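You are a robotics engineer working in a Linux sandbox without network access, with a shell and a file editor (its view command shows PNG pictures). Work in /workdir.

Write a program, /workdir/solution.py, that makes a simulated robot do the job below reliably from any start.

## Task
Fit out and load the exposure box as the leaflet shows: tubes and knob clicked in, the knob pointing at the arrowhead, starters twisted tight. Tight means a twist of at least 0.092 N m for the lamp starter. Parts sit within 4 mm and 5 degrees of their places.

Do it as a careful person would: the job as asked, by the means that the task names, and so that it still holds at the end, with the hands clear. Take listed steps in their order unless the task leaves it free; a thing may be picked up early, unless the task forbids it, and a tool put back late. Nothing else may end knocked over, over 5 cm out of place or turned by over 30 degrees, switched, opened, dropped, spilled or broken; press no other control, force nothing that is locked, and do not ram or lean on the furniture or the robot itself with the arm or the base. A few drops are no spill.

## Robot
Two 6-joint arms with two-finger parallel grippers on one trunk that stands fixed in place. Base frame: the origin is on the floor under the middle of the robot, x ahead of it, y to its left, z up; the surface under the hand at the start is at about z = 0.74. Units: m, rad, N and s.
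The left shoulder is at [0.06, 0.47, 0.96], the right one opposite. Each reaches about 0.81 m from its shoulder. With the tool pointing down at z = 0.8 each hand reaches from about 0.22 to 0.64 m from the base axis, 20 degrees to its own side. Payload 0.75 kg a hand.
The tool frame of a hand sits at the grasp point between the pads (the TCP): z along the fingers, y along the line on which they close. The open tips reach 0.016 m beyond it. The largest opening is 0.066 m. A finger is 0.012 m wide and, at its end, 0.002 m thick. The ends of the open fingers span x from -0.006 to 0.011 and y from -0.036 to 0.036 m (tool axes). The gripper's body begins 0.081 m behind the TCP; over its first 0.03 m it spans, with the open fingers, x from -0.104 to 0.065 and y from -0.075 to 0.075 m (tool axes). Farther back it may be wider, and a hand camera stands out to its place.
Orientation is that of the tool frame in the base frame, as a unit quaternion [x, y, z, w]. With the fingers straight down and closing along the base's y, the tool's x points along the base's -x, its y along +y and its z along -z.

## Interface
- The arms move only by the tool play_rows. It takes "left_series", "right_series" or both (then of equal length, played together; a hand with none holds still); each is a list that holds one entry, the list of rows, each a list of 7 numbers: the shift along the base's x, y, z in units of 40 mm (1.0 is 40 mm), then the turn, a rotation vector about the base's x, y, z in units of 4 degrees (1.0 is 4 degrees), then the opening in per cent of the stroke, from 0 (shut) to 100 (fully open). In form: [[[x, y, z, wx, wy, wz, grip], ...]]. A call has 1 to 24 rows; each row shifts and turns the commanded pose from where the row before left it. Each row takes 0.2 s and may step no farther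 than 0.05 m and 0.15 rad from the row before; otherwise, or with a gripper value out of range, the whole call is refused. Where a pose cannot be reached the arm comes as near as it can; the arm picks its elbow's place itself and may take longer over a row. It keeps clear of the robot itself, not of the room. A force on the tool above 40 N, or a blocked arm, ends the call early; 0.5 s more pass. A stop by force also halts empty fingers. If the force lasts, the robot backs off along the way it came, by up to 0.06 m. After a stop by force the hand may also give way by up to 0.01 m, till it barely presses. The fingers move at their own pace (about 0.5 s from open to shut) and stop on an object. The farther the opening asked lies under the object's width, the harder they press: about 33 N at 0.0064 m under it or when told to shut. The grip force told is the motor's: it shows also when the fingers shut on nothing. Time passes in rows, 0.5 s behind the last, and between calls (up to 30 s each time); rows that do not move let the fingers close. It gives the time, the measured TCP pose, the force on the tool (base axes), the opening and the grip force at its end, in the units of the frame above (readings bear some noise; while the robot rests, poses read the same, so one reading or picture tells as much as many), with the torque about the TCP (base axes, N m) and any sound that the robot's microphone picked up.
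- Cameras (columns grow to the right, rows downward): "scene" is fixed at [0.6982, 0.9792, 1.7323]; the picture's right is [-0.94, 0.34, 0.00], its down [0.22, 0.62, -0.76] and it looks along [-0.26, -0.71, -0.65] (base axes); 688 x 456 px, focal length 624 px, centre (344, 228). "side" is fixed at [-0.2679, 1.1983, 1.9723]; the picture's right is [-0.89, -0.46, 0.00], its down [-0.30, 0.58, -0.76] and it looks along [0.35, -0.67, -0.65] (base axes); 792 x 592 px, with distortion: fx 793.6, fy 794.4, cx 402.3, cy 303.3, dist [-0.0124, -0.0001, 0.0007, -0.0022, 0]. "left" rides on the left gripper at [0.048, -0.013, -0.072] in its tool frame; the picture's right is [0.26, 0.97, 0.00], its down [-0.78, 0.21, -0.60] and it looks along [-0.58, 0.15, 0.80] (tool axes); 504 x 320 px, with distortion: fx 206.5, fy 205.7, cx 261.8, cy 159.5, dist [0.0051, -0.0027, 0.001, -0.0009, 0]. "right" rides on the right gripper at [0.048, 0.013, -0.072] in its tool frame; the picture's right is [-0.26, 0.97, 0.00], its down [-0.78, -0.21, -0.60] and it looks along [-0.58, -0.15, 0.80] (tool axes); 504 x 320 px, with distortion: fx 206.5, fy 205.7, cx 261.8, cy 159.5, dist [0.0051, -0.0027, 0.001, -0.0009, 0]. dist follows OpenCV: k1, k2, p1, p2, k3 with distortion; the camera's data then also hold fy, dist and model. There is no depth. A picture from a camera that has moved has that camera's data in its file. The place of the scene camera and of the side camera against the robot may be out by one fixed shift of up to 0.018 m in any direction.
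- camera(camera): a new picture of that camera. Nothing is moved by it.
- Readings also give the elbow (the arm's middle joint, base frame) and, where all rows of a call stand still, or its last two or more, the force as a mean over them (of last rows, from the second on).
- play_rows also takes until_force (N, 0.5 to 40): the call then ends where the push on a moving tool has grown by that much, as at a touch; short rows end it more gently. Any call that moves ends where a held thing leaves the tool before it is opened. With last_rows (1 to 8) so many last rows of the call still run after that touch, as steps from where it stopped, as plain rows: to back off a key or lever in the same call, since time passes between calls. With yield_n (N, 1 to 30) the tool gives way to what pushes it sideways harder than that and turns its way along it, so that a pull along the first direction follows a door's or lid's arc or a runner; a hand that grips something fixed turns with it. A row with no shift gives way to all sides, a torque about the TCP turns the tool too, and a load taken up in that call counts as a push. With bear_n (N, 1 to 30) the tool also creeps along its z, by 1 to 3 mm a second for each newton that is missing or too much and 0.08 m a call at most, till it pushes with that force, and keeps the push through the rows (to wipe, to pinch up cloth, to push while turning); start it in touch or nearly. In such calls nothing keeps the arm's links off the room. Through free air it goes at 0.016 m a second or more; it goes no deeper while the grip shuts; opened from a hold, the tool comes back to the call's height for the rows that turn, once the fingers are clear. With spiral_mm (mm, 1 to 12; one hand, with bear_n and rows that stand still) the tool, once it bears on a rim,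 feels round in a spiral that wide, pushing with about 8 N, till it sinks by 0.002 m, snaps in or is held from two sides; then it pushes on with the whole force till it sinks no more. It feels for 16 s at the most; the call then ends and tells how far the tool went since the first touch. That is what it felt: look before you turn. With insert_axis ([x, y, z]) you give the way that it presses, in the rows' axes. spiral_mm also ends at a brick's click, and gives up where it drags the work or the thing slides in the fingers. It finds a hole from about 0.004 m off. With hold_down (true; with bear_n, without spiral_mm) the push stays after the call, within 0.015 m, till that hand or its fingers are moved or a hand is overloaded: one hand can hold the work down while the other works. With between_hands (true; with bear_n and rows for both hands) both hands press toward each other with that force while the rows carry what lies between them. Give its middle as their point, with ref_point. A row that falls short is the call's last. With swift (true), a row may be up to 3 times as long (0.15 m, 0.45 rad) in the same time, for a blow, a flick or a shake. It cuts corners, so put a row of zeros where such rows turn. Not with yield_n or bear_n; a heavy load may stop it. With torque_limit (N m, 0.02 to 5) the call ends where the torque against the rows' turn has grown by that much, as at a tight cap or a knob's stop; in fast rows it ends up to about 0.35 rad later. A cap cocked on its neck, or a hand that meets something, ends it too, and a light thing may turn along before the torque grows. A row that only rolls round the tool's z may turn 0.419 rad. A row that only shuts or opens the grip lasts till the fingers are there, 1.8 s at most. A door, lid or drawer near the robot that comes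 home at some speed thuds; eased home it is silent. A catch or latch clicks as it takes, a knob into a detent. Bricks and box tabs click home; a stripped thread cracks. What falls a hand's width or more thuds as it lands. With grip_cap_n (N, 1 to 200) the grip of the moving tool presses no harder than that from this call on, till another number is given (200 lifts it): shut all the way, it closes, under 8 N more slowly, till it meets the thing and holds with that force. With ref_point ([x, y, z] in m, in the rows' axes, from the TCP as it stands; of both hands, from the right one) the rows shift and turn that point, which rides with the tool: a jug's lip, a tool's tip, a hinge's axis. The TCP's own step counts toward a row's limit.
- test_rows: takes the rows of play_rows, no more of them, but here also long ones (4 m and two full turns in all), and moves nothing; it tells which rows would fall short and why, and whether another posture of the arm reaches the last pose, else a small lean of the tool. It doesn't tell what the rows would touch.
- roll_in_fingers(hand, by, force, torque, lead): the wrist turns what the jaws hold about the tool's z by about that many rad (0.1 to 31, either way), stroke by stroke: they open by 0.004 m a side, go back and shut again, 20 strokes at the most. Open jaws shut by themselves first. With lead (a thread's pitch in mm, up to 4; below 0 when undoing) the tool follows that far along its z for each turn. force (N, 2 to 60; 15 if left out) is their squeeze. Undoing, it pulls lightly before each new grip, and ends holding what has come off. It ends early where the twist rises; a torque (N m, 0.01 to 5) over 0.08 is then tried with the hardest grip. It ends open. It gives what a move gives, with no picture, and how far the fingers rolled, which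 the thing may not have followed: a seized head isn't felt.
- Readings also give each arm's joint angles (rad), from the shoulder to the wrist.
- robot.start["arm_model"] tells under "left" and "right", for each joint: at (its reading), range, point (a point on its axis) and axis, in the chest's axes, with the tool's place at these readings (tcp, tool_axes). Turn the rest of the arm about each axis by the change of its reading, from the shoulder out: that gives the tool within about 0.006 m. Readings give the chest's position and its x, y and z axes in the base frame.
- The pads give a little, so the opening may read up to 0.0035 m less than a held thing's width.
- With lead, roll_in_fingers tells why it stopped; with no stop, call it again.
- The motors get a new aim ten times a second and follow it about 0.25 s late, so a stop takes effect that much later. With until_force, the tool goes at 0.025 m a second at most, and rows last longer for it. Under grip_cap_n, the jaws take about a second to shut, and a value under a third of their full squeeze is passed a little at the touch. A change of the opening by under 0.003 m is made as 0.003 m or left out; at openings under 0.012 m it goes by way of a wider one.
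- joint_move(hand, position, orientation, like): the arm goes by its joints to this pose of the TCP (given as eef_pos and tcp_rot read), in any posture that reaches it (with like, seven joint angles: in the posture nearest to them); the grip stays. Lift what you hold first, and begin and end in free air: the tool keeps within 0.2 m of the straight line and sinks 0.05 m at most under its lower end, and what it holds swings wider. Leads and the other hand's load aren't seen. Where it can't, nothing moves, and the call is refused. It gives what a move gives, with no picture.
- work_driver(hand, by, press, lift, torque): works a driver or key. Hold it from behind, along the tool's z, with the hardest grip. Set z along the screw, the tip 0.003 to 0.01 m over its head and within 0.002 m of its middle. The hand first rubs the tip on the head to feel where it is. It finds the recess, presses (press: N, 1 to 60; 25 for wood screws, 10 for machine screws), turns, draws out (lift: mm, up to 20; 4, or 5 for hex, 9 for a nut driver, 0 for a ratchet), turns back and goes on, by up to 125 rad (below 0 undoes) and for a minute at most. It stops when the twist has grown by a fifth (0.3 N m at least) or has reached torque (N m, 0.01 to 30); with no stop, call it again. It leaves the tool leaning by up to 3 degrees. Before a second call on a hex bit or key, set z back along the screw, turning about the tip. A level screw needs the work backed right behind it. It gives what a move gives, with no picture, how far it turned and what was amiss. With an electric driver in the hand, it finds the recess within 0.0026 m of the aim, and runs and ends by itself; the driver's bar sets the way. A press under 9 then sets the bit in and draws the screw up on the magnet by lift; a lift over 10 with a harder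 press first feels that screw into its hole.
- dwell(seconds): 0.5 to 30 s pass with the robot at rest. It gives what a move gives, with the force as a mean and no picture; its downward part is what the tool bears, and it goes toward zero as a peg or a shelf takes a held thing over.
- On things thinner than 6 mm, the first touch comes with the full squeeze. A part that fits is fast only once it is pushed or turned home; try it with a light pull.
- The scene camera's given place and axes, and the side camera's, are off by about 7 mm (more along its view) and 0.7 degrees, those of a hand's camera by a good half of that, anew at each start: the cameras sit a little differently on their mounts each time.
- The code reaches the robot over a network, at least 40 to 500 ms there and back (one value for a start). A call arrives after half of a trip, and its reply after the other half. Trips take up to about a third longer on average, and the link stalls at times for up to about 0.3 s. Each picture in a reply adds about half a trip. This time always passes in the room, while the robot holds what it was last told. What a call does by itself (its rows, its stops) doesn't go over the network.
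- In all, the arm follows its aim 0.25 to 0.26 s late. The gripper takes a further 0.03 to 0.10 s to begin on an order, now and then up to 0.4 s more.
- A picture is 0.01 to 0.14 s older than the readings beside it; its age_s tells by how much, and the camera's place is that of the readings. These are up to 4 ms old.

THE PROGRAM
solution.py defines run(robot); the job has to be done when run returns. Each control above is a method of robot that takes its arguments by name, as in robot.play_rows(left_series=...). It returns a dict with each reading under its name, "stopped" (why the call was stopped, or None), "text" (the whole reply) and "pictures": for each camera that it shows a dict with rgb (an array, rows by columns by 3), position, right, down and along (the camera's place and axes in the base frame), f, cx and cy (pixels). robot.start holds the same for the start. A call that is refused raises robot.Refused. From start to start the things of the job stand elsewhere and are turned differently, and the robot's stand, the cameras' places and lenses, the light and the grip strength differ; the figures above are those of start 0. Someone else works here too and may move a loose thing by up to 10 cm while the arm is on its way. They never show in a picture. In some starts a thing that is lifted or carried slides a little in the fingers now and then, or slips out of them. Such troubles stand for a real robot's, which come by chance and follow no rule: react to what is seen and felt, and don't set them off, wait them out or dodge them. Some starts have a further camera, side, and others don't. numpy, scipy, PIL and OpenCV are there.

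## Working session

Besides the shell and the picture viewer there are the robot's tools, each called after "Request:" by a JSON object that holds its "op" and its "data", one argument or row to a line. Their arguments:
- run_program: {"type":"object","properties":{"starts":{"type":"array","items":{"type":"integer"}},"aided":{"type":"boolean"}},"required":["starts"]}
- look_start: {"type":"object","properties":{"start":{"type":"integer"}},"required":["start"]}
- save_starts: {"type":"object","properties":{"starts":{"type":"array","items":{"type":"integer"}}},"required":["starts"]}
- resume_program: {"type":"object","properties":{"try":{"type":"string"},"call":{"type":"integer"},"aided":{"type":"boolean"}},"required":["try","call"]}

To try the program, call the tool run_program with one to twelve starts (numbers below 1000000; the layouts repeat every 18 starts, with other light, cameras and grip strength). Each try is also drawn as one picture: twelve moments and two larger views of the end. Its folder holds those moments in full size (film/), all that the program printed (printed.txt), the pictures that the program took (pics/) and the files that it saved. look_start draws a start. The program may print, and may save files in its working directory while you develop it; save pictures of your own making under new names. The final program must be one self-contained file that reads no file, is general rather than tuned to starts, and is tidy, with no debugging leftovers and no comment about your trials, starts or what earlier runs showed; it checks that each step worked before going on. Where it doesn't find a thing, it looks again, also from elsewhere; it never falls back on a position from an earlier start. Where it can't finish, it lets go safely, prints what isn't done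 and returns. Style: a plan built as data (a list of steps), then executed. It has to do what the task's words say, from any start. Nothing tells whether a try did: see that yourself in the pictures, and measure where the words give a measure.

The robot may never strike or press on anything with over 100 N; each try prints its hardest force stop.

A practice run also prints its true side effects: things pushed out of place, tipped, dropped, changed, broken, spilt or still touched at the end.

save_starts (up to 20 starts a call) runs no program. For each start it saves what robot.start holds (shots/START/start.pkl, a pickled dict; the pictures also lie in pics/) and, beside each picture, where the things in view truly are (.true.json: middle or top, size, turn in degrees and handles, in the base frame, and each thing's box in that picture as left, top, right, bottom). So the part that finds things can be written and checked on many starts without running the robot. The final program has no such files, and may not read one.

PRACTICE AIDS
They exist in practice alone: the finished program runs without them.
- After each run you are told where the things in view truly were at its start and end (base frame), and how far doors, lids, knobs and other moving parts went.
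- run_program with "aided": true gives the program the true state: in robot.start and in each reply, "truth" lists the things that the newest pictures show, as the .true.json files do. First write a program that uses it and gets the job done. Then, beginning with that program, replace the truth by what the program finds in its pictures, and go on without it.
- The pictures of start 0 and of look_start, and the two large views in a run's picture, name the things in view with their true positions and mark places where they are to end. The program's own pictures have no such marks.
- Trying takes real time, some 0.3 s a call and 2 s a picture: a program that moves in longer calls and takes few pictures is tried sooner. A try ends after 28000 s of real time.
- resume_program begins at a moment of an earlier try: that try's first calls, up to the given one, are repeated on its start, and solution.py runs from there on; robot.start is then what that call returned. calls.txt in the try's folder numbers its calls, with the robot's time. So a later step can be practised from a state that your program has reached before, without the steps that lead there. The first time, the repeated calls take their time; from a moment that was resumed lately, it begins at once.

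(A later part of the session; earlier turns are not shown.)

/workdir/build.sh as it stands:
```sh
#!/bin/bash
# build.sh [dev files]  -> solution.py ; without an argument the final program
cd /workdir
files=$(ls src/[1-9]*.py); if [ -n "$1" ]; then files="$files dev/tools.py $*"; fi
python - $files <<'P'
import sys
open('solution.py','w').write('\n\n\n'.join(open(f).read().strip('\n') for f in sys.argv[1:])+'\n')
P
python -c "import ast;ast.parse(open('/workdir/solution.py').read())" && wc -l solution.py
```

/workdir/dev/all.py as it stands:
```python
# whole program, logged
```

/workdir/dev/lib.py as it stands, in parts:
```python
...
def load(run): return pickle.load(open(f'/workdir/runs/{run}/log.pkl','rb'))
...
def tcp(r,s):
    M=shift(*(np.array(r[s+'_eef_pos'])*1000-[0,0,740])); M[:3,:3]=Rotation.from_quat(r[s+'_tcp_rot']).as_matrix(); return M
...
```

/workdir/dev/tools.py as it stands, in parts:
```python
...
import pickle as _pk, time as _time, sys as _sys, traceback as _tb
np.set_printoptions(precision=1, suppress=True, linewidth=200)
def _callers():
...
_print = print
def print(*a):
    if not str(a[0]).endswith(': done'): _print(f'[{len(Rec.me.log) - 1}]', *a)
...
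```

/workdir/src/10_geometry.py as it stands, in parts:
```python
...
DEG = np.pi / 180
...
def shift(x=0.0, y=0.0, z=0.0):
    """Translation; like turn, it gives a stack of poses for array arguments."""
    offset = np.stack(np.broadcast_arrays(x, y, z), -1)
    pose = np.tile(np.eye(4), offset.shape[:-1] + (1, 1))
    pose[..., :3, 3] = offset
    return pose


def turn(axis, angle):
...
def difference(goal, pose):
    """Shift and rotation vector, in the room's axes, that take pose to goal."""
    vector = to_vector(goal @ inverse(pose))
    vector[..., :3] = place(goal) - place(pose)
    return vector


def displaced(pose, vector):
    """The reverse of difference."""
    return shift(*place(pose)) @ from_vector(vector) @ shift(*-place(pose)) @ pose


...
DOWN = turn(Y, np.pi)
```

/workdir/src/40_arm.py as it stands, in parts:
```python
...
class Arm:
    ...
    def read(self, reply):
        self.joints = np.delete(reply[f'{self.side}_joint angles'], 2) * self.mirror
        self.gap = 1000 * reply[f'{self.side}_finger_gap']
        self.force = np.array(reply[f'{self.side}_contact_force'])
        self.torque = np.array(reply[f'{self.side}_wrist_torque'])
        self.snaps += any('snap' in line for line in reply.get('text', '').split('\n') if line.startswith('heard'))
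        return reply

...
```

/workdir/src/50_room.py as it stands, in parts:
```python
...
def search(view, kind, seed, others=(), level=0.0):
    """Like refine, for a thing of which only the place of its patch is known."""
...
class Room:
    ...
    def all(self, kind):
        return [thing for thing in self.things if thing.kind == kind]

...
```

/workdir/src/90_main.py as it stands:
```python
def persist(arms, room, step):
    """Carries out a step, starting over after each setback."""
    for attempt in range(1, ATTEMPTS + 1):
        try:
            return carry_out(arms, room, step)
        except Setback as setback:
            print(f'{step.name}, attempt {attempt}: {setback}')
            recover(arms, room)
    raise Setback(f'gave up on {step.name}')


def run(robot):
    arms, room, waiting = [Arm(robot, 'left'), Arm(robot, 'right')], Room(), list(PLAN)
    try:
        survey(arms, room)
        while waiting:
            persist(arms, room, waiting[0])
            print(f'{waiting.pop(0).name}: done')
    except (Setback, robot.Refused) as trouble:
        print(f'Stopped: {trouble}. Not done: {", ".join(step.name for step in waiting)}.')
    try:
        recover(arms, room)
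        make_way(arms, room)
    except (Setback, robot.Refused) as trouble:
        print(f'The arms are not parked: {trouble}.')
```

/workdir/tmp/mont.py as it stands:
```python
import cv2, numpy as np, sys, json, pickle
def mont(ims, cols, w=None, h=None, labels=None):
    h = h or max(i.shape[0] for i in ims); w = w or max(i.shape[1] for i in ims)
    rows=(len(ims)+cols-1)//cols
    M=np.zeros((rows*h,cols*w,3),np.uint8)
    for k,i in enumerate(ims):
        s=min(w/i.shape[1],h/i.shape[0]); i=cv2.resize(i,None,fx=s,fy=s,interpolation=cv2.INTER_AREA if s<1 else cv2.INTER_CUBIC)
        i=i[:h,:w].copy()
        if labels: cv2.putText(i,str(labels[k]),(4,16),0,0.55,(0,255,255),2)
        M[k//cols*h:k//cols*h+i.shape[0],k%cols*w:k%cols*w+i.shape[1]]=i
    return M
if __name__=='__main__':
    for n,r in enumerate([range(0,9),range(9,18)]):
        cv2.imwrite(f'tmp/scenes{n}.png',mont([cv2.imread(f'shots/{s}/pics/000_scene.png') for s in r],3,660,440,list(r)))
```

```bash
cd /workdir
sed -i 's/np.set_printoptions(precision=1, suppress=True, linewidth=200)/np.set_printoptions(precision=0, suppress=True, linewidth=200, legacy="1.25")/' dev/tools.py; python dev/tr.py 014_start0; python dev/tr.py 014_start0 74 165
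```

```text
1 t=4 cpu=0 survey: [74] leg ('right', 0, 16, 0, array([ 436.9, -353.8,    9.5]), array([418.1,  -0.1,  20.2]), np.True_) 
75 t=180 cpu=31 tube 1: [92] misfit 3.3 1.0 [92] leg ('right', 0, 16, 0, array([ 471.6, -366.4,    9.6]), array([378.1,   0. ,  20.2]), np.True_) 
93 t=206 cpu=32 tube 2: [113] misfit 1.3 0.2 [113] leg ('right', 7, 16, 0, array([ 602. , -427.9,    3.1]), array([ 450., -310.,    9.]), np.False_) 
114 t=238 cpu=34 tube 3: [129] leg ('right', 0, 16, 0, array([ 454. , -307.8,    9. ]), array([338.1,   0.2,  20.3]), np.True_) [134] SETBACK the fingers met something at the tube [136] leg ('right', 0, 16, 0, array([ 452.5, -307.6,    8.9]), array([338.1,   0.2,  20.3]), np.True_) [141] SETBACK the fingers met something at the tube [143] leg ('right', 0, 16, 0, array([ 458.6, -311.1,    6.6]), array([338.1,   0.2,  20.3]), np.True_) [147] SETBACK the fingers met something at the tube [149] leg ('right', 0, 16, 0, array([ 463.1, -312.1,    7.2]), array([338.1,   0.2,  20.3]), np.True_) [153] SETBACK the fingers met something at the tube [155] leg ('right', 0, 16, 10, array([ 465.4, -313.7,    9. ]), array([338.1,   0.2,  20.3]), np.True_) [159] leg ('right', 0, 16, 0, array([ 465.8, -310.2,    8. ]), array([338.1,   0.2,  20.3]), np.True_) [163] SETBACK the fingers met something at the tube [165] SETBACK gave up on tube 3 
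74 l survey>travel (318.0,467.3,315.4) err(0.3,1.9,-2.7) leg ('right', 0, 16, 0, array([ 436.9, -353.8,    9.5]), array([418.1,  -0.1,  20.2]), np.True_)
75 r fetch>travel (439.7,-350.8,70.1) err(1.7,0.3,-0.4)
76 r fetch
77 r close_on>glide (438.5,-350.8,42.0) err(-0.0,-0.8,-1.1) F(-2,-0,4) g28.0
78 r close_on>glide (438.3,-350.5,18.2) err(-0.2,-0.5,-0.9) F(-5,-2,4) g28.0
79 r fetch>close_on>grip (438.3,-350.5,18.2) F(-5,-1,3) g14.5
80 r close_on>glide (438.0,-351.0,42.1) err(-0.3,-0.5,-1.1) F(-2,-1,-8) g14.5 held(437.0,-353.2,32.0)
81 r lower_into>travel (417.9,4.1,77.2) err(1.6,1.9,6.0)
82 r lower_into>glide (415.1,2.5,54.1) err(-1.3,0.3,-1.1) F(3,5,4) g14.5 held(416.8,0.1,44.2)
83 r lower_into>look_in_hand seen(-0.8,0.9,-0.5) inhand(0.4,0.0,-0.7)(-0.0,0.1,0.1) est-true(-0.5,1.1,1.7) tilt19.0
84 r settle>nudge (416.0,3.9,56.0) err(0.6,0.3,1.8) F(-9,-12,-0) g14.5 held(417.6,1.1,46.7)
85 r lower_into>glide (414.9,4.4,43.7) err(-0.8,0.9,0.7) F(2,4,4) g14.5 held(416.4,1.7,34.4)
86 r lower_into>glide (417.5,3.4,32.6) err(1.8,-0.2,1.1) F(-4,-5,4) g14.5 held(419.2,0.6,23.3)
87 r push_till_snap>glide (417.6,3.5,31.5) err(1.0,0.0,2.6) push14 F(8,10,17) g14.5 held(419.2,0.8,22.2)
88 r push_till_snap>glide (417.9,3.1,31.1) err(1.3,-0.5,2.1) push21 F(-4,-11,16) g14.5 held(419.5,0.3,21.8) heard: snap
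89 r let_go>glide (418.2,3.4,31.1) err(0.2,0.3,-0.0) F(-10,-14,-5) g14.5 held(419.7,0.7,21.8)
90 r click_in>let_go>grip (418.0,3.0,31.1) F(-5,-6,-2) g22.5 held(419.5,0.3,21.8)
91 r let_go>glide (417.9,3.4,77.4) err(-0.1,0.4,-3.6) F(-1,-0,-7) g22.5
92 r misfit seen(-0.2,0.3,-0.5) misfit 3.3 1.0 leg ('right', 0, 16, 0, array([ 471.6, -366.4,    9.6]), array([378.1,   0. ,  20.2]), np.True_)
93 r fetch>travel (473.1,-365.1,70.1) err(0.4,-1.5,-0.5)
94 r fetch
95 r close_on>glide (471.8,-361.5,43.5) err(1.1,0.6,0.9) F(3,0,4) g27.5
96 r close_on>glide (470.8,-361.9,18.5) err(0.1,0.2,-0.0) F(2,2,5) g27.5
97 r fetch>close_on>grip (471.4,-362.5,18.5) F(4,2,10) g14.5
98 r close_on>glide (470.0,-363.1,40.5) err(-1.4,-0.6,-3.0) F(-1,-0,-8) g14.5 held(468.8,-365.8,29.5)
99 r lower_into>travel (376.9,4.4,77.0) err(-1.2,1.7,4.8)
100 r lower_into>glide (378.8,0.8,54.8) err(0.7,-1.9,-1.5) F(-4,-6,2) g14.5 held(378.8,-1.9,43.8)
101 r lower_into>look_in_hand seen(-0.8,0.7,-0.1) inhand(0.6,-0.2,-0.5)(0.0,-1.0,0.2) est-true(-1.1,1.7,1.0) tilt11.0
102 r settle>glide (377.6,5.4,56.9) err(0.6,1.1,2.3) F(-12,-20,0) g14.5 held(377.8,2.0,46.4)
103 r settle>nudge (375.2,4.6,57.0) err(-1.8,0.3,0.0) F(-4,-5,-0) g14.5 held(375.3,1.2,46.5)
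104 r settle>nudge (377.8,6.0,57.5) err(0.8,1.6,0.6) F(6,10,-1) g14.5 held(378.0,2.6,47.0)
105 r settle>nudge (376.8,3.8,57.5) err(-0.2,-0.6,0.0) F(-1,-2,-1) g14.5 held(376.9,0.3,47.1)
106 r lower_into>glide (376.4,4.2,43.8) err(-0.6,-0.0,-0.8) F(-0,-1,4) g14.5 held(376.6,0.7,33.3)
107 r lower_into>glide (376.2,4.1,33.2) err(-0.9,-0.2,0.0) F(-3,-4,4) g14.5 held(376.3,0.5,22.7)
108 r push_till_snap>glide (377.5,3.7,31.4) err(0.9,-0.5,0.8) push14 F(9,13,18) g14.5 held(377.6,0.2,20.9)
109 r push_till_snap>glide (377.7,4.0,31.4) err(0.5,0.0,0.8) push21 F(9,12,22) g14.5 held(377.9,0.6,20.9) heard: snap
110 r let_go>glide (377.1,4.4,31.4) err(-0.6,0.4,0.0) F(-6,-10,-4) g14.5 held(377.2,0.9,21.0)
111 r click_in>let_go>grip (377.4,4.9,32.0) F(-8,-11,-0) g22.5 held(377.5,1.4,21.5)
112 r let_go>glide (377.6,3.5,79.6) err(0.1,-1.4,-2.4) F(-1,-2,-6) g22.5
113 r misfit seen(-0.6,0.6,-0.5) misfit 1.3 0.2 leg ('right', 7, 16, 0, array([ 602. , -427.9,    3.1]), array([ 450., -310.,    9.]), np.False_)
114 r fetch>travel (600.6,-427.1,64.2) err(-1.5,-2.2,-1.5)
115 r fetch
116 r close_on>glide (604.4,-423.8,41.3) err(2.5,-0.2,3.1) F(5,1,3) g22.5
117 r settle>glide (599.2,-423.5,34.2) err(-2.6,0.1,-4.0) F(-14,-1,2) g22.5
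118 r settle>glide (605.7,-423.0,41.0) err(3.9,0.7,2.9) F(6,1,-6) g22.5
119 r settle>glide (601.2,-423.7,37.2) err(-0.6,-0.1,-1.0) F(21,2,-4) g22.5
120 r close_on>glide (601.8,-422.7,15.7) err(0.0,0.9,1.5) F(-0,-1,4) g22.5
121 r fetch>close_on>grip (602.0,-422.7,15.1) F(-1,0,6) g14.5
122 r close_on>glide (602.4,-422.9,38.3) err(0.4,-0.2,-1.8) F(-0,-0,-7) g14.5 held(602.2,-426.8,24.8)
123 r set_down>travel (453.2,-307.8,53.5) err(-0.2,0.2,1.1)
124 r fetch>set_down>look_in_hand inhand(-0.3,-0.1,-0.6)(0.0,-0.8,-0.2) est-true(0.5,-0.1,1.4) tilt1.0
125 r set_down>glide (453.0,-307.6,30.4) err(-0.3,0.4,0.6) F(-10,-3,4) g14.5 held(449.8,-309.6,17.6)
126 r set_down>glide (457.1,-305.9,26.9) err(3.8,2.1,7.2) F(-9,-4,14) g14.5 held(454.0,-307.8,14.1)
127 r let_go>glide (456.9,-305.9,26.9) err(-0.2,-0.1,-0.0) F(-4,-1,0) g14.5 held(453.8,-307.8,14.1)
128 r set_down>let_go>grip (457.3,-305.8,27.2) F(-5,-2,-0) g22.5 held(454.2,-307.7,14.4)
129 r let_go>glide (457.0,-305.3,75.3) err(-0.3,0.5,-1.8) F(-1,-1,-7) g22.5 leg ('right', 0, 16, 0, array([ 454. , -307.8,    9. ]), array([338.1,   0.2,  20.3]), np.True_)
130 r fetch>travel (457.1,-305.2,72.3) err(0.5,1.0,2.3)
131 r fetch
132 r close_on>glide (455.7,-307.3,42.9) err(0.6,-1.3,-1.0) F(3,1,4) g27.5
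133 r settle>nudge (454.4,-305.3,42.9) err(-0.7,0.8,0.0) F(-2,-1,-2) g27.5
134 r close_on>glide (456.8,-305.8,25.2) err(1.7,0.3,5.3) F(0,1,13) g27.2 SETBACK the fingers met something at the tube
135 r recover>grip (457.5,-304.7,25.2) F(-0,2,15) g37.0
136 r recover>glide (457.0,-305.5,63.2) err(-0.5,-0.8,-2.0) F(-2,-1,-6) g37.2 leg ('right', 0, 16, 0, array([ 452.5, -307.6,    8.9]), array([338.1,   0.2,  20.3]), np.True_)
137 r fetch>travel (454.9,-306.8,68.8) err(-0.2,-0.8,-1.1)
138 r fetch
139 r close_on>glide (463.0,-308.9,44.5) err(1.9,0.4,2.9) F(-10,-3,4) g28.3
140 r settle>nudge (460.8,-309.4,44.5) err(-0.2,-0.2,-0.0) F(-1,-1,-1) g28.3
141 r close_on>glide (462.6,-309.7,24.5) err(1.5,-0.4,6.9) F(-1,-0,18) g28.0 SETBACK the fingers met something at the tube
142 r recover>grip (462.9,-307.3,24.6) F(-1,1,17) g37.7
143 r recover>glide (463.2,-307.7,62.7) err(0.3,-0.4,-1.9) F(-1,-1,-7) g38.0 leg ('right', 0, 16, 0, array([ 458.6, -311.1,    6.6]), array([338.1,   0.2,  20.3]), np.True_)
144 r fetch>travel (461.2,-308.1,68.2) err(0.2,1.1,0.6)
145 r fetch
146 r close_on>glide (465.4,-311.1,44.0) err(0.0,-1.1,1.8) F(-9,-2,3) g28.0
147 r close_on>glide (467.7,-310.0,25.1) err(2.3,-0.1,7.0) F(-6,-4,16) g28.3 SETBACK the fingers met something at the tube
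148 r recover>grip (468.2,-309.0,25.2) F(-9,-4,14) g38.2
149 r recover>glide (467.4,-309.6,63.0) err(-0.8,-0.6,-2.1) F(-1,0,-7) g38.2 leg ('right', 0, 16, 0, array([ 463.1, -312.1,    7.2]), array([338.1,   0.2,  20.3]), np.True_)
150 r fetch>travel (465.2,-310.0,67.9) err(-0.1,-0.1,-0.3)
151 r fetch
152 r close_on>glide (466.8,-311.5,45.1) err(-0.7,-0.1,1.2) F(0,0,4) g28.3
153 r close_on>glide (468.6,-310.5,25.1) err(1.0,0.9,5.2) F(-1,0,14) g28.3 SETBACK the fingers met something at the tube
154 r recover>grip (470.2,-312.0,25.1) F(1,0,12) g38.2
155 r recover>glide (471.2,-311.7,63.9) err(0.9,0.4,-1.3) F(-1,-0,-8) g38.2 leg ('right', 0, 16, 10, array([ 465.4, -313.7,    9. ]), array([338.1,   0.2,  20.3]), np.True_)
156 r fetch>travel (466.4,-311.2,69.5) err(0.3,-1.1,-0.2)
157 r fetch
158 r look>travel (491.5,-317.0,187.4) err(-1.1,-0.1,2.7)
159 r choose>look_for>look leg ('right', 0, 16, 0, array([ 465.8, -310.2,    8. ]), array([338.1,   0.2,  20.3]), np.True_)
160 r fetch>travel (468.4,-307.5,66.5) err(1.3,-0.0,-2.5)
161 r fetch
162 r close_on>glide (467.0,-308.3,43.4) err(-0.3,-0.3,0.5) F(-0,1,4) g28.3
163 r close_on>glide (467.5,-307.7,24.9) err(0.2,0.3,6.0) F(-12,-5,16) g28.5 SETBACK the fingers met something at the tube
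164 r recover>grip (469.4,-307.1,24.9) F(-9,-3,14) g38.0
165 r recover>glide (470.2,-306.4,63.9) err(0.8,0.7,-1.0) F(-1,-2,-7) g38.5 SETBACK gave up on tube 3
```

View /workdir/runs/014_start0/film.png

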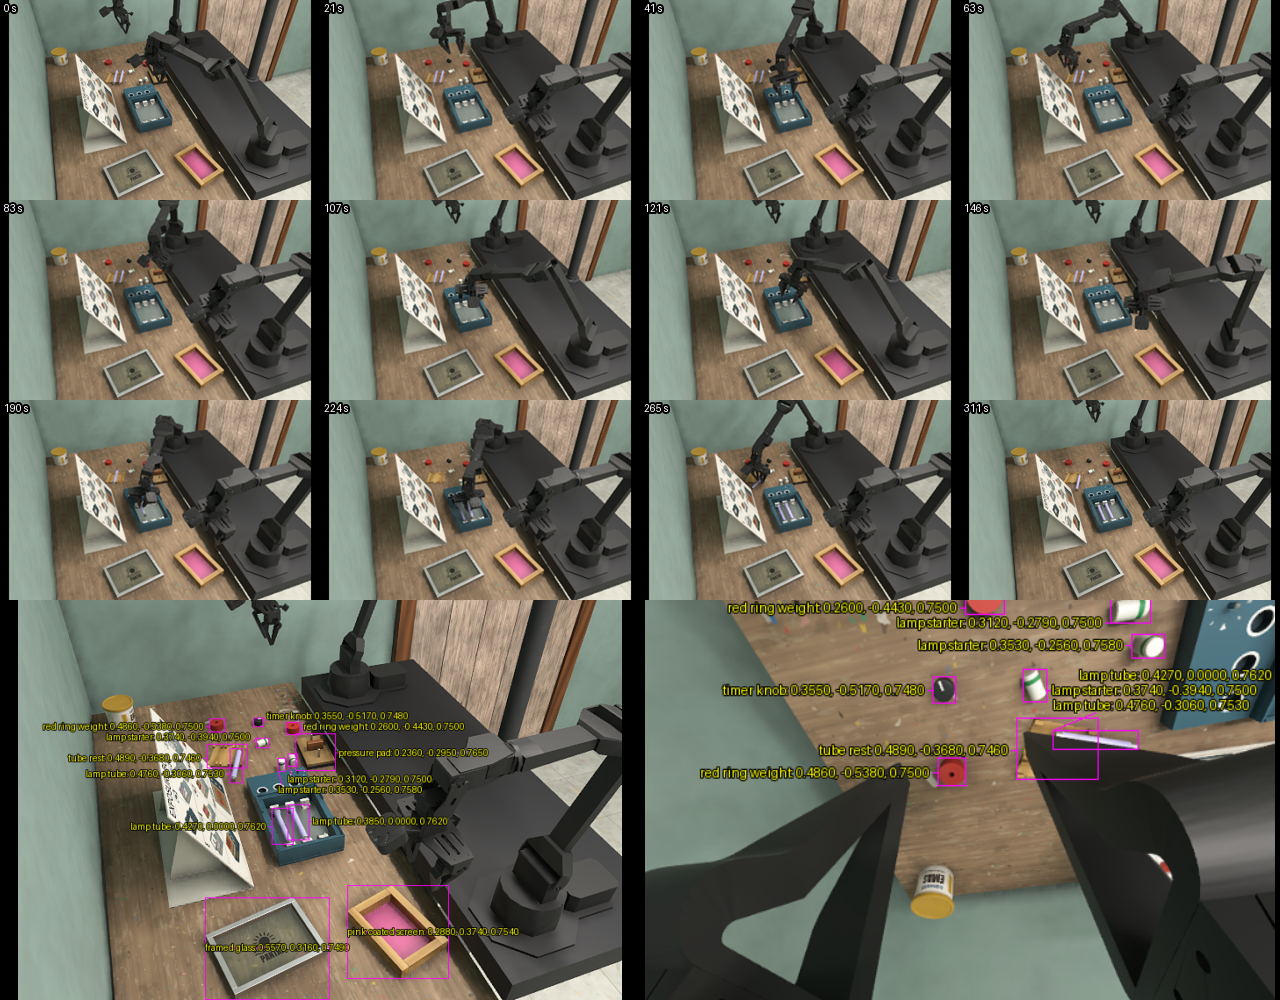

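```bash
cd /workdir && python dev/tr.py 014_start3 74 125 | sed 's/array//g;s/np.True_/T/;s/np.False_/F/' | cut -c1-190; echo; python dev/tr.py 014_start3 160 200 | sed 's/array//g;s/np.True_/T/;s/np.False_/F/'| cut -c1-190
```

```text
74 l survey>travel (313.0,476.5,295.6) err(-1.1,1.9,-2.6) leg ('right', 0, 16, 0, ([ 485.8, -279.6,    5.9]), ([240.,   5.,   9.]), F)
75 r fetch>travel (488.5,-275.1,67.2) err(2.6,1.4,0.3)
76 r fetch
77 r close_on>glide (488.1,-268.8,42.5) err(1.6,0.4,-0.1) F(-11,-5,3) g28.0
78 r settle>nudge (487.9,-268.5,42.9) err(1.4,0.6,0.5) F(6,3,-2) g28.0
79 r settle>nudge (485.6,-269.0,42.5) err(-0.9,0.1,-0.5) F(6,2,-2) g28.0
80 r close_on>glide (487.1,-268.6,26.7) err(0.6,0.5,8.1) F(1,1,20) g27.6 SETBACK the fingers met something at the tube
81 r recover>grip (488.4,-268.0,26.5) F(-2,0,15) g37.1
82 r recover>glide (487.8,-268.0,66.3) err(-0.6,0.0,-0.2) F(-2,-1,-6) g37.8 leg ('right', 0, 16, 0, ([ 486.4, -272.1,    7.5]), ([240.,   5.,   9.]), F)
83 r fetch>travel (487.8,-268.7,69.9) err(1.4,0.4,1.3)
84 r fetch leg ('right', 0, 16, 10, ([ 491.2, -277. ,   13.6]), ([240.,   5.,   9.]), F)
85 r fetch>travel (487.5,-273.4,73.2) err(-1.8,0.6,-1.3)
86 r fetch
87 r close_on>glide (489.9,-275.8,51.5) err(0.3,0.4,-0.7) F(2,2,5) g27.6
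88 r close_on>glide (489.6,-276.6,29.6) err(0.1,-0.5,1.3) F(-0,1,8) g28.0
89 r fetch>close_on>grip (490.7,-276.5,29.2) F(-2,-1,6) g14.3
90 r close_on>glide (489.7,-277.2,53.7) err(-1.0,-0.7,-0.5) F(1,1,-7) g14.3 held(491.8,-279.9,42.1)
91 r set_down>travel (236.9,11.5,53.0) err(-3.1,3.9,2.3)
92 r fetch>set_down>look_in_hand inhand(-0.0,-0.0,-0.5)(0.0,0.5,-0.3) est-true(0.2,2.3,0.8) tilt11.0
93 r set_down>glide (240.1,6.0,26.9) err(0.1,-1.4,-1.4) F(1,3,4) g14.3 held(240.1,3.5,15.6)
94 r set_down>glide (240.7,9.7,20.0) err(0.7,2.2,1.7) F(-2,-8,3) g14.3 held(240.7,7.3,8.6)
95 r let_go>glide (241.2,10.1,20.0) err(0.5,0.4,0.0) F(1,0,-2) g14.3 held(241.3,7.8,8.6)
96 r set_down>let_go>grip (240.7,10.1,20.0) F(-0,-0,-2) g27.6 held(240.7,7.8,8.6)
97 r let_go>glide (240.6,9.2,70.9) err(-0.1,-0.9,0.9) F(-0,-2,-6) g27.6 leg ('left', 0, 16, 0, ([240.7,   7.3,   9. ]), ([473.9,  98.2,  15.9]), T)
98 r make_way>travel (323.1,-466.8,326.0) err(-1.2,-2.1,-0.4)
99 l fetch>travel (242.5,1.4,69.7) err(1.7,-3.0,-0.3)
100 l fetch
101 l close_on>glide (239.8,1.4,38.0) err(0.1,1.4,-1.4) F(-1,3,4) g28.0
102 l settle>nudge (240.2,-0.6,38.0) err(0.5,-0.6,0.0) F(0,1,-1) g28.0
103 l close_on>glide (238.6,-0.9,20.9) err(-1.1,-0.8,5.5) F(2,-3,4) g28.0 left hand out of reach, approached as far as the arm can: row 3 (row 3: the arm would meet SETBACK the fingers met s
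104 l recover>grip (238.6,-0.9,20.9) F(-1,-1,4) g38.1
105 l recover>glide (241.6,-4.9,67.7) err(3.0,-4.0,6.8) F(-1,2,-6) g38.1 leg ('left', 0, 16, 0, ([239.8,   2.9,   4.4]), ([473.9,  98.2,  15.9]), T)
106 l fetch>travel (239.5,-0.4,66.8) err(-0.2,-0.3,1.4)
107 l fetch
108 l close_on>glide (240.1,-3.7,39.6) err(-0.0,-1.7,0.8) F(1,-2,4) g28.0
109 l settle>nudge (240.0,-1.6,39.6) err(-0.1,0.5,-0.0) F(-1,1,-2) g28.0
110 l close_on>glide (240.2,-3.6,20.7) err(0.1,-1.6,5.9) F(0,-3,4) g28.0 left hand out of reach, approached as far as the arm can: row 4 (row 4: the arm would meet SETBACK the fingers met so
111 l recover>grip (239.9,-3.8,19.5) F(2,-3,4) g38.1
112 l recover>glide (241.6,-7.3,64.6) err(1.7,-3.5,5.1) F(-1,1,-6) g38.1 leg ('left', 0, 16, 0, ([240.1,   0.9,   3.8]), ([473.9,  98.2,  15.9]), T)
113 l fetch>travel (240.1,-2.1,63.6) err(0.0,-0.1,-1.2)
114 l fetch
115 l close_on>glide (240.3,-2.9,42.1) err(0.3,-1.2,3.3) F(0,-2,3) g28.0
116 l close_on>glide (240.0,-3.1,20.5) err(-0.1,-1.3,5.7) F(1,-3,3) g28.0 left hand out of reach, approached as far as the arm can: row 4 (row 4: the arm would meet SETBACK the fingers met s
117 l recover>grip (240.1,-3.5,20.2) F(1,-3,3) g38.1
118 l recover>glide (242.1,-7.3,65.3) err(2.0,-3.8,5.0) F(-0,2,-7) g38.1 leg ('left', 0, 16, 1, ([240.1,   1.1,   3.8]), ([473.9,  98.2,  15.9]), T)
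119 l fetch>travel (240.0,-1.7,66.8) err(-0.1,0.1,2.0)
120 l fetch
121 l close_on>glide (239.5,-2.2,41.5) err(-0.2,-0.3,2.4) F(1,-3,3) g28.0
122 l close_on>glide (238.6,-0.4,18.9) err(-1.1,1.5,3.8) F(-3,9,3) g28.0 left hand out of reach, approached as far as the arm can: row 4 (row 4: the arm would meet
123 l fetch>close_on>grip (238.3,-0.6,18.9) F(-3,8,4) g14.3
124 l close_on>glide (241.8,-7.9,50.3) err(3.5,-7.3,6.4) F(0,2,-6) g14.3 held(241.9,-6.7,35.4)
125 l lower_into>travel (475.0,95.5,80.7) err(3.7,-1.4,9.1)

160 l fetch
161 l close_on>glide (238.9,0.5,40.0) err(-1.0,1.5,0.6) F(1,-3,4) g27.6
162 l settle>nudge (239.3,0.4,40.0) err(-0.6,1.4,-0.0) F(-2,3,-1) g27.6
163 l settle>nudge (240.2,-2.0,40.0) err(0.3,-1.0,0.0) F(-1,0,0) g27.6
164 l close_on>glide (240.1,-3.3,19.7) err(0.2,-2.2,4.3) F(-5,12,6) g27.6
165 l fetch>close_on>grip (239.9,-2.9,18.7) F(-3,7,7) g14.3
166 l close_on>glide (240.2,-2.8,43.5) err(0.2,0.2,-0.2) F(-1,0,-6) g14.3 held(240.2,2.1,29.2)
167 l lower_into>travel (436.9,92.3,74.0) err(3.0,-1.0,2.8)
168 l lower_into>glide (433.3,95.4,51.6) err(-0.6,2.1,-3.6) F(4,-3,4) g14.3 held(433.2,100.0,37.2)
169 l lower_into>look_in_hand seen(0.2,-0.4,0.5) inhand(-5.7,0.6,8.0)(-0.6,-5.9,-0.2) est-true(1.1,-8.3,-6.3) tilt10.0
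170 l settle>glide (435.3,96.8,65.7) err(1.6,0.3,3.2) F(-10,11,2) g14.3 held(436.0,97.5,43.4)
171 l settle>glide (433.5,97.5,61.8) err(-0.2,1.0,-0.7) F(-11,12,0) g14.3 held(433.9,98.4,39.5)
172 l settle>nudge (434.1,95.6,62.8) err(0.4,-1.1,1.1) F(5,-5,-1) g14.3 held(434.5,96.3,40.5)
173 l settle>nudge (434.0,98.2,63.0) err(0.2,1.6,0.1) F(-4,6,-2) g14.3 held(434.4,99.2,40.7)
174 l settle>nudge (433.9,95.2,62.2) err(0.2,-1.4,-0.7) F(7,-6,-0) g14.3 held(434.4,95.8,39.9)
175 l settle>nudge (433.9,97.7,62.4) err(0.2,1.0,0.1) F(1,-2,-1) g14.3 held(434.4,98.5,40.1)
176 l settle>nudge (432.0,96.4,62.8) err(-1.7,-0.3,0.5) F(-3,2,-0) g14.3 held(432.3,97.1,40.5)
177 l lower_into>glide (432.2,96.7,50.7) err(-1.5,0.1,-1.8) F(2,-1,3) g14.3 held(432.6,97.6,28.4)
178 l lower_into>glide (432.6,96.3,41.2) err(-1.1,-0.3,0.2) F(3,-4,6) g14.3 held(433.0,97.0,18.9)
179 l push_till_snap>glide (433.5,97.3,38.2) err(0.3,0.8,-0.3) push14 F(-1,3,16) g14.3 held(434.0,98.0,15.9)
180 l push_till_snap>glide (433.4,96.8,38.7) err(-0.2,-0.1,0.2) push21 F(-3,5,16) g14.3 held(433.9,97.6,16.4)
181 l push_till_snap>glide (433.1,97.1,37.7) err(-0.4,0.4,-0.8) push26 F(0,2,23) g14.3 held(433.6,97.9,15.4)
182 l push_till_snap>glide (433.1,96.8,37.1) err(-0.3,-0.0,-1.4) push30 F(14,-12,28) g14.7 held(433.5,97.6,14.8)
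183 l let_go>glide (433.0,97.2,37.6) err(-0.1,0.4,0.5) F(-7,9,1) g14.3 held(433.5,97.9,15.3)
184 l click_in>let_go>grip (433.0,97.2,37.6) F(-2,2,0) g22.4 held(433.5,97.9,15.3)
185 l let_go>glide (432.3,95.8,85.5) err(-0.7,-1.4,-2.2) F(0,1,-7) g22.4
186 l click_in>grip (432.6,95.5,87.6) F(7,-7,-4) g7.0
187 l settle>glide (432.6,94.4,51.6) err(-1.7,1.1,-0.5) F(-1,0,5) g7.0
188 l settle>nudge (435.5,93.2,51.6) err(1.3,-0.2,-0.0) F(1,-1,0) g7.0
189 l settle>nudge (433.3,93.7,51.6) err(-0.9,0.3,0.0) F(-4,3,-2) g7.0
190 l settle>nudge (433.8,93.2,52.6) err(-0.4,-0.3,1.1) F(-4,4,-0) g7.0
191 l click_in>glide (436.5,91.2,49.9) err(2.3,-2.1,5.8) F(-7,7,5) g7.0
192 l push_till_snap>glide (434.1,91.2,48.4) err(-1.3,-1.0,6.3) push14 F(-10,8,17) g7.3
193 l push_till_snap>glide (434.7,90.3,48.7) err(0.5,-2.0,6.5) push21 F(-5,4,26) g7.3
194 l push_till_snap>glide (434.5,90.5,47.6) err(-0.0,-1.3,5.5) push26 F(3,-4,32) g7.3
195 l push_till_snap>glide (434.4,90.6,47.3) err(0.0,-1.3,5.2) push30 F(5,-8,38) g7.3
196 l click_in>glide (434.7,90.7,97.0) err(0.3,0.1,-0.3) F(2,0,-6) g7.0
197 l misfit seen(-0.1,-0.2,0.4) misfit 2.9 0.7 SETBACK the tube is not fast
198 l recover>grip (435.2,90.2,99.4) F(8,-8,-4) g30.1
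199 l recover>glide (436.4,90.1,139.0) err(1.2,-0.1,-0.4) F(0,1,-6) g30.1 leg ('left', 0, 16, 2, ([434.7,  97.7,  18.5]), ([433.9,  97.8,  15.8]), T)
200 l fetch>travel (434.1,95.2,77.8) err(-0.6,0.2,-1.8)
```

```bash
cd /workdir && python dev/tr.py 014_start8 72 106 | sed 's/array//g;s/np.True_/T/;s/np.False_/F/' | cut -c1-190
```

```text
72 l look>travel (273.3,63.2,223.2) err(-0.3,1.7,1.0)
73 l survey>look
74 l survey>travel (318.7,465.9,314.5) err(-0.6,1.1,-1.1) leg None leg ('right', 0, 16, 0, ([ 441.4, -254.4,    7.5]), ([225., -40.,   9.]), F)
75 r fetch>travel (444.4,-249.4,67.4) err(3.0,2.1,-1.0)
76 r fetch
77 r close_on>glide (442.2,-251.2,40.0) err(0.4,0.4,-0.5) F(3,2,4) g28.0
78 r close_on>glide (442.7,-252.5,16.0) err(1.0,-0.9,-0.6) F(4,3,5) g28.0
79 r fetch>close_on>grip (442.0,-251.9,15.6) F(-2,-2,6) g14.7
80 r close_on>glide (442.4,-252.4,40.9) err(0.4,-0.5,0.3) F(-1,-2,-6) g14.7 held(442.4,-254.9,30.9)
81 r set_down>travel (223.4,-34.0,48.4) err(-1.6,3.4,-0.6)
82 r fetch>set_down>look_in_hand inhand(-0.1,-0.2,-0.1)(0.0,-0.7,-0.3) est-true(-0.4,1.9,0.9) tilt2.0
83 r set_down>glide (223.4,-37.6,26.3) err(-1.4,-0.2,-0.5) F(1,4,3) g14.7 held(223.7,-40.1,16.5)
84 r set_down>glide (224.2,-36.5,20.0) err(-0.6,0.9,3.2) F(-4,-12,8) g14.7 held(224.4,-39.1,10.2)
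85 r let_go>glide (224.5,-35.8,20.5) err(0.3,0.7,0.5) F(3,2,-1) g14.7 held(224.7,-38.4,10.6)
86 r set_down>let_go>grip (224.5,-35.8,20.5) F(2,2,-0) g27.6 held(224.7,-38.4,10.6)
87 r let_go>glide (223.1,-35.3,71.5) err(-1.4,0.5,1.0) F(-1,-3,-6) g27.6 leg ('left', 0, 16, 0, ([224.4, -39.1,   9. ]), ([417.8,  98.5,  17. ]), T)
88 r make_way>travel (316.4,-482.0,309.2) err(-0.3,-4.5,-0.1)
89 l fetch>travel (225.2,-44.7,70.5) err(0.8,-2.6,0.5)
90 l fetch
91 l close_on>glide (223.3,-42.8,35.1) err(-0.9,1.5,-2.5) F(0,0,3) g28.0
92 l settle>nudge (224.4,-44.6,35.0) err(0.2,-0.3,0.0) F(1,-1,-1) g28.0
93 l close_on>glide (224.4,-45.4,20.2) err(0.2,-1.0,6.7) F(-2,9,3) g28.0 left hand out of reach, approached as far as the arm can: row 3 (row 3: the arm would meet SETBACK the fingers met so
94 l recover>grip (223.7,-45.4,19.7) F(-3,5,2) g38.1
95 l recover>glide (225.7,-54.4,70.5) err(2.1,-9.1,10.8) F(0,1,-6) g38.1 leg ('right', 7, 16, 0, ([224.2, -41.3,   2.5]), ([225., -40.,   9.]), F)
96 l make_way>travel (320.7,466.6,317.1) err(1.4,1.7,1.5)
97 r fetch>travel (223.1,-35.5,66.4) err(-1.2,2.8,1.4)
98 r fetch
99 r close_on>glide (225.7,-31.2,39.7) err(2.4,0.4,1.5) F(-4,-10,2) g22.7
100 r settle>nudge (222.1,-32.2,39.3) err(-1.2,-0.6,-0.5) F(-2,-3,-2) g22.7
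101 r settle>nudge (224.6,-30.0,40.2) err(1.3,1.5,0.9) F(1,1,-0) g22.7
102 r settle>nudge (223.1,-30.5,40.2) err(-0.2,1.1,-0.0) F(-0,-0,-0) g22.7
103 r close_on>glide (223.5,-32.0,20.0) err(0.2,-0.4,5.7) F(2,4,4) g22.7 right hand out of reach, approached as far as the arm can: row 4 (row 4: the arm would mee SETBACK the fingers met so
104 r recover>grip (223.5,-31.8,19.5) F(3,6,6) g32.5
105 r recover>glide (224.8,-28.1,64.3) err(1.3,3.7,4.8) F(-1,-2,-5) g32.5 leg None leg None leg None SETBACK no grasp takes a tube to its place
106 r recover>grip (224.6,-26.2,67.2) F(2,3,-6) g42.7
```

```bash
cd /workdir && cat > tmp/t15.py <<'E'
exec(open('/workdir/dev/lib.py').read())
for run in sys.argv[1:]:
    log=load(run); seen=0
    for i,(n,kw,r,t) in enumerate(log):
        if 'reach' in r.get('text','') and i>0 and seen<4:
            seen+=1; s=t['side']; print(run,i,[l for l in r['text'].split('\n') if 'reach' in l][0][:400], np.array(r[s+'_eef_pos'])*1000, tcp(r,s)[:3,0], t['joints'])
    print([t['box'] for *_,t in log if 'box' in t][0])
    print([x for x in log[0][2]['truth'] if 'rest' in x['name']][:1])
E
python tmp/t15.py 014_start3 014_start8 014_start0
```

```text
014_start3 103 left hand out of reach, approached as far as the arm can: row 3 (row 3: the arm would meet the robot's body; short by 0.005 m and 0.0 rad) [234.8  -2.1 762.9] [ 0.06  1.   -0.01] [-1.22  0.78  1.39  0.    0.96  0.41]
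014_start3 110 left hand out of reach, approached as far as the arm can: row 4 (row 4: the arm would meet the robot's body; short by 0.005 m and 0.0 rad) [235.5  -5.1 762.8] [ 0.06  1.   -0.01] [-1.22  0.79  1.37 -0.    0.97  0.42]
014_start3 116 left hand out of reach, approached as far as the arm can: row 4 (row 4: the arm would meet the robot's body; short by 0.006 m and 0.0 rad) [235.9  -4.9 762.9] [ 0.06  1.   -0.02] [-1.22  0.78  1.38 -0.    0.96  0.42]
014_start3 122 left hand out of reach, approached as far as the arm can: row 4 (row 4: the arm would meet the robot's body; short by 0.005 m and 0.0 rad) [234.5  -2.  761.5] [ 0.06  1.   -0.02] [-1.22  0.78  1.4  -0.01  0.95  0.42]
[[  1.    -0.01  -0.   434.41]
 [  0.01   1.     0.03  48.18]
 [  0.    -0.03   1.    -4.75]
 [  0.     0.     0.     1.  ]]
[{'name': 'tube rest', 'centre': [0.52, -0.282, 0.746], 'size': [0.1, 0.103, 0.012], 'yaw': -92.0, 'tilt': 0, 'foot_top_z': [0.74, 0.752]}]
014_start8 93 left hand out of reach, approached as far as the arm can: row 3 (row 3: the arm would meet the robot's body; short by 0.004 m and 0.0 rad) [229.  -52.6 762.1] [ 0.03  1.   -0.03] [-1.27  0.91  1.13  0.04  1.06  0.31]
014_start8 103 right hand out of reach, approached as far as the arm can: row 4 (row 4: the arm would meet the robot's body; short by 0.006 m and 0.0 rad) [227.5 -27.  761.4] [-0.01 -1.   -0.02] [ 1.2   0.7   1.55  0.03  0.88 -0.38]
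[[  1.     0.     0.02 377.37]
 [ -0.     1.    -0.01  49.84]
 [ -0.02   0.01   1.    -4.9 ]
 [  0.     0.     0.     1.  ]]
[{'name': 'tube rest', 'centre': [0.486, -0.253, 0.746], 'size': [0.1, 0.103, 0.012], 'yaw': -89.0, 'tilt': 0, 'foot_top_z': [0.74, 0.752]}]
[[  1.     0.     0.   377.84]
 [ -0.     1.    -0.01 -48.67]
 [ -0.     0.01   1.    -2.38]
 [  0.     0.     0.     1.  ]]
[{'name': 'tube rest', 'centre': [0.479, -0.366, 0.746], 'size': [0.1, 0.103, 0.012], 'yaw': -111.0, 'tilt': 0, 'foot_top_z': [0.74, 0.752]}]
```

```bash
cd /workdir && cat > dev/e10.py <<'E'
import re
def main(robot):
    r = robot.start; P = shift(*(np.array(r['right_eef_pos']) * 1000 - [0, 0, 740])); P[:3, :3] = Rotation.from_quat(r['right_tcp_rot']).as_matrix()
    for y, heads, tilts in ((-30, (0, 90, 180, -90), (0,)), (-250, (0, 90, 180), (0,)), (-470, (0, 90), (0,)), (-30, (90,), (20, -20))):
        for h, tl in product(heads, tilts):
            o = []
            for x in range(195, 300, 13):
                G = shift(x, y, 80) @ turn(Z, h * DEG) @ DOWN @ turn(Y, tl * DEG)
                rows = [[*(d / np.repeat([40, 4 * DEG], 3)).tolist(), 40] for d in (difference(G, P), np.array([0, 0, -80, 0, 0, 0]))]
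                t = robot.test_rows(right_series=[rows])['text']
                m = re.findall(r'row 2[^;]*?(body|itself|reach|limit)?[^;]*; short by ([0-9.]+)', t)
                o.append(f"{1000 * float(m[-1][1]):.0f}" if m else '-')
                if x == 221 and h == 90 and y == -30 and tl == 0: _print(t[:600])
            _print(y, h, tl, *o)
E
./build.sh dev/e10.py
```

```text
1665 solution.py
```

Request:
{"op": "run_program", "data": {
  "starts": [3]
}}

```text
start 3: the program ran to its end; ended at 11 s after 99 calls; force stops 0; side effects: none; picture: runs/015_start3/film.png
truly, at the start (base frame, m): framed glass middle [0.649, 0.422, 0.749], turned 77.0 degrees; pink coated screen middle [0.427, 0.395, 0.754], turned -81.0 degrees; pressure pad middle [0.306, -0.217, 0.765], turned -123.0 degrees; red ring weight middle [0.282, -0.342, 0.75], turned -9.0 degrees; red ring weight middle [0.632, -0.327, 0.75], turned 166.0 degrees; lamp tube middle [0.483, -0.281, 0.753], turned -92.0 degrees; lamp starter middle [0.563, -0.134, 0.75], turned -155.0 degrees; lamp tube middle [0.519, -0.282, 0.753], turned -92.0 degrees; lamp starter middle [0.499, -0.153, 0.758], turned -102.0 degrees; lamp tube middle [0.555, -0.284, 0.753], turned -92.0 degrees; lamp starter middle [0.408, -0.242, 0.75], turned 18.0 degrees; timer knob middle [0.437, -0.383, 0.748], turned -17.0 degrees; exposure box middle [0.435, 0.051, 0.767], turned -90.0 degrees; tube rest middle [0.52, -0.282, 0.746], turned -92.0 degrees; exposure leaflet middle [0.728, -0.016, 0.873], turned -85.0 degrees
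truly, at the end (base frame, m): framed glass middle [0.649, 0.422, 0.749], turned 77.0 degrees; pink coated screen middle [0.427, 0.395, 0.754], turned -81.0 degrees; pressure pad middle [0.306, -0.217, 0.765], turned -123.0 degrees; red ring weight middle [0.282, -0.342, 0.75], turned -9.0 degrees; red ring weight middle [0.632, -0.327, 0.75], turned 166.0 degrees; lamp tube middle [0.483, -0.281, 0.753], turned -92.0 degrees; lamp starter middle [0.563, -0.134, 0.75], turned -155.0 degrees; lamp tube middle [0.519, -0.282, 0.753], turned -92.0 degrees; lamp starter middle [0.499, -0.153, 0.758], turned -102.0 degrees; lamp tube middle [0.555, -0.284, 0.753], turned -92.0 degrees; lamp starter middle [0.408, -0.242, 0.75], turned 18.0 degrees; timer knob middle [0.437, -0.383, 0.748], turned -17.0 degrees; exposure box middle [0.435, 0.051, 0.767], turned -90.0 degrees; tube rest middle [0.52, -0.282, 0.746], turned -92.0 degrees; exposure leaflet middle [0.728, -0.016, 0.873], turned -85.0 degrees
-30 0 0 61 20 20 19 - - - - -
right hand would fall short: row 2 (row 2: the arm would meet the robot's body; short by 0.081 m and 0.017 rad; no clear posture reaches the last pose from here; it does with the tool turned by [0.0, 0.524, 0.0] rad about the base axes)
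-30 90 0 - - 81 51 14 - - - -
-30 180 0 60 - - - - - - - -
-30 -90 0 - - - 55 16 - - - -
-250 0 0 64 20 20 19 - - - - -
-250 90 0 - - 80 51 14 - - - -
-250 180 0 62 - - - - - - - -
-470 0 0 - - 67 19 - - - - -
-470 90 0 - - - 72 14 - - - -
-30 90 20 - - - 59 23 - - - -
-30 90 -20 - - - 60 25 - - - -
time 0 cpu 1 calls 100
```

```bash
cd /workdir && cat > dev/e10.py <<'E'
import re
def main(robot):
    r = robot.start; P = shift(*(np.array(r['right_eef_pos']) * 1000 - [0, 0, 740])); P[:3, :3] = Rotation.from_quat(r['right_tcp_rot']).as_matrix()
    for y, heads, tilts in ((-30, (0, 45, 90, 135, 180, -90), (0,)), (-250, (0, 90), (0,)), (-30, (0, 180), (15, -15))):
        for h, tl in product(heads, tilts):
            o = []
            for x in range(190, 281, 10):
                G = shift(x, y, 100) @ turn(Z, h * DEG) @ DOWN @ turn(Y, tl * DEG)
                M = displaced(P, difference(G, P) * (0, 0, 0, 1, 1, 1)); M[:3, 3] = (330, y, 150)
                rows = [[*(d / np.repeat([40, 4 * DEG], 3)).tolist(), 40] for d in [difference(M, P), difference(G, M)] + [np.array([0, 0, -5., 0, 0, 0])] * 20]
                t = robot.test_rows(right_series=[rows])['text']
                m = re.search(r'short: rows? (\d+)', t)
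                o.append(f"{100 - 5 * (int(m[1]) - 2)}{'' if 'body' in t else '?'}" if m else '-')
            _print(y, h, tl, *o)
E
./build.sh dev/e10.py
```

```text
1665 solution.py
```

Request:
{"op": "run_program", "data": {
  "starts": [3],
  "aided": true
}}

```text
start 3: the program ran to its end; ended at 13 s after 120 calls; force stops 0; side effects: none; picture: runs/016_start3/film.png
truly, at the start (base frame, m): framed glass middle [0.649, 0.422, 0.749], turned 77.0 degrees; pink coated screen middle [0.427, 0.395, 0.754], turned -81.0 degrees; pressure pad middle [0.306, -0.217, 0.765], turned -123.0 degrees; red ring weight middle [0.282, -0.342, 0.75], turned -9.0 degrees; red ring weight middle [0.632, -0.327, 0.75], turned 166.0 degrees; lamp tube middle [0.483, -0.281, 0.753], turned -92.0 degrees; lamp starter middle [0.563, -0.134, 0.75], turned -155.0 degrees; lamp tube middle [0.519, -0.282, 0.753], turned -92.0 degrees; lamp starter middle [0.499, -0.153, 0.758], turned -102.0 degrees; lamp tube middle [0.555, -0.284, 0.753], turned -92.0 degrees; lamp starter middle [0.408, -0.242, 0.75], turned 18.0 degrees; timer knob middle [0.437, -0.383, 0.748], turned -17.0 degrees; exposure box middle [0.435, 0.051, 0.767], turned -90.0 degrees; tube rest middle [0.52, -0.282, 0.746], turned -92.0 degrees; exposure leaflet middle [0.728, -0.016, 0.873], turned -85.0 degrees
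truly, at the end (base frame, m): framed glass middle [0.649, 0.422, 0.749], turned 77.0 degrees; pink coated screen middle [0.427, 0.395, 0.754], turned -81.0 degrees; pressure pad middle [0.306, -0.217, 0.765], turned -123.0 degrees; red ring weight middle [0.282, -0.342, 0.75], turned -9.0 degrees; red ring weight middle [0.632, -0.327, 0.75], turned 166.0 degrees; lamp tube middle [0.483, -0.281, 0.753], turned -92.0 degrees; lamp starter middle [0.563, -0.134, 0.75], turned -155.0 degrees; lamp tube middle [0.519, -0.282, 0.753], turned -92.0 degrees; lamp starter middle [0.499, -0.153, 0.758], turned -102.0 degrees; lamp tube middle [0.555, -0.284, 0.753], turned -92.0 degrees; lamp starter middle [0.408, -0.242, 0.75], turned 18.0 degrees; timer knob middle [0.437, -0.383, 0.748], turned -17.0 degrees; exposure box middle [0.435, 0.051, 0.767], turned -90.0 degrees; tube rest middle [0.52, -0.282, 0.746], turned -92.0 degrees; exposure leaflet middle [0.728, -0.016, 0.873], turned -85.0 degrees
-30 0 0 80 40 10 10 10 5 - - - -
-30 45 0 100 100 90 70 45 5 - - - -
-30 90 0 100 100 100 75 55 10 5 - - -
-30 135 0 100 100 85 65 50 10 - - - -
-30 180 0 65 40 0 - - - - - - -
-30 -90 0 100 100 100 80 60 10 10 - - -
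-250 0 0 80 40 15 15 15 0 - - - -
-250 90 0 100 100 100 75 55 10 5 - - -
-30 0 15 95 0 0 - - - - - - -
-30 0 -15 85 65 50 30 30 30 30 20 - -
-30 180 15 75 60 45 15 15 15 15 15 15 15
-30 180 -15 100? 100? 100? 100? 100? 100? 100? 100? 100? 100?
time 0 cpu 1 calls 121
```

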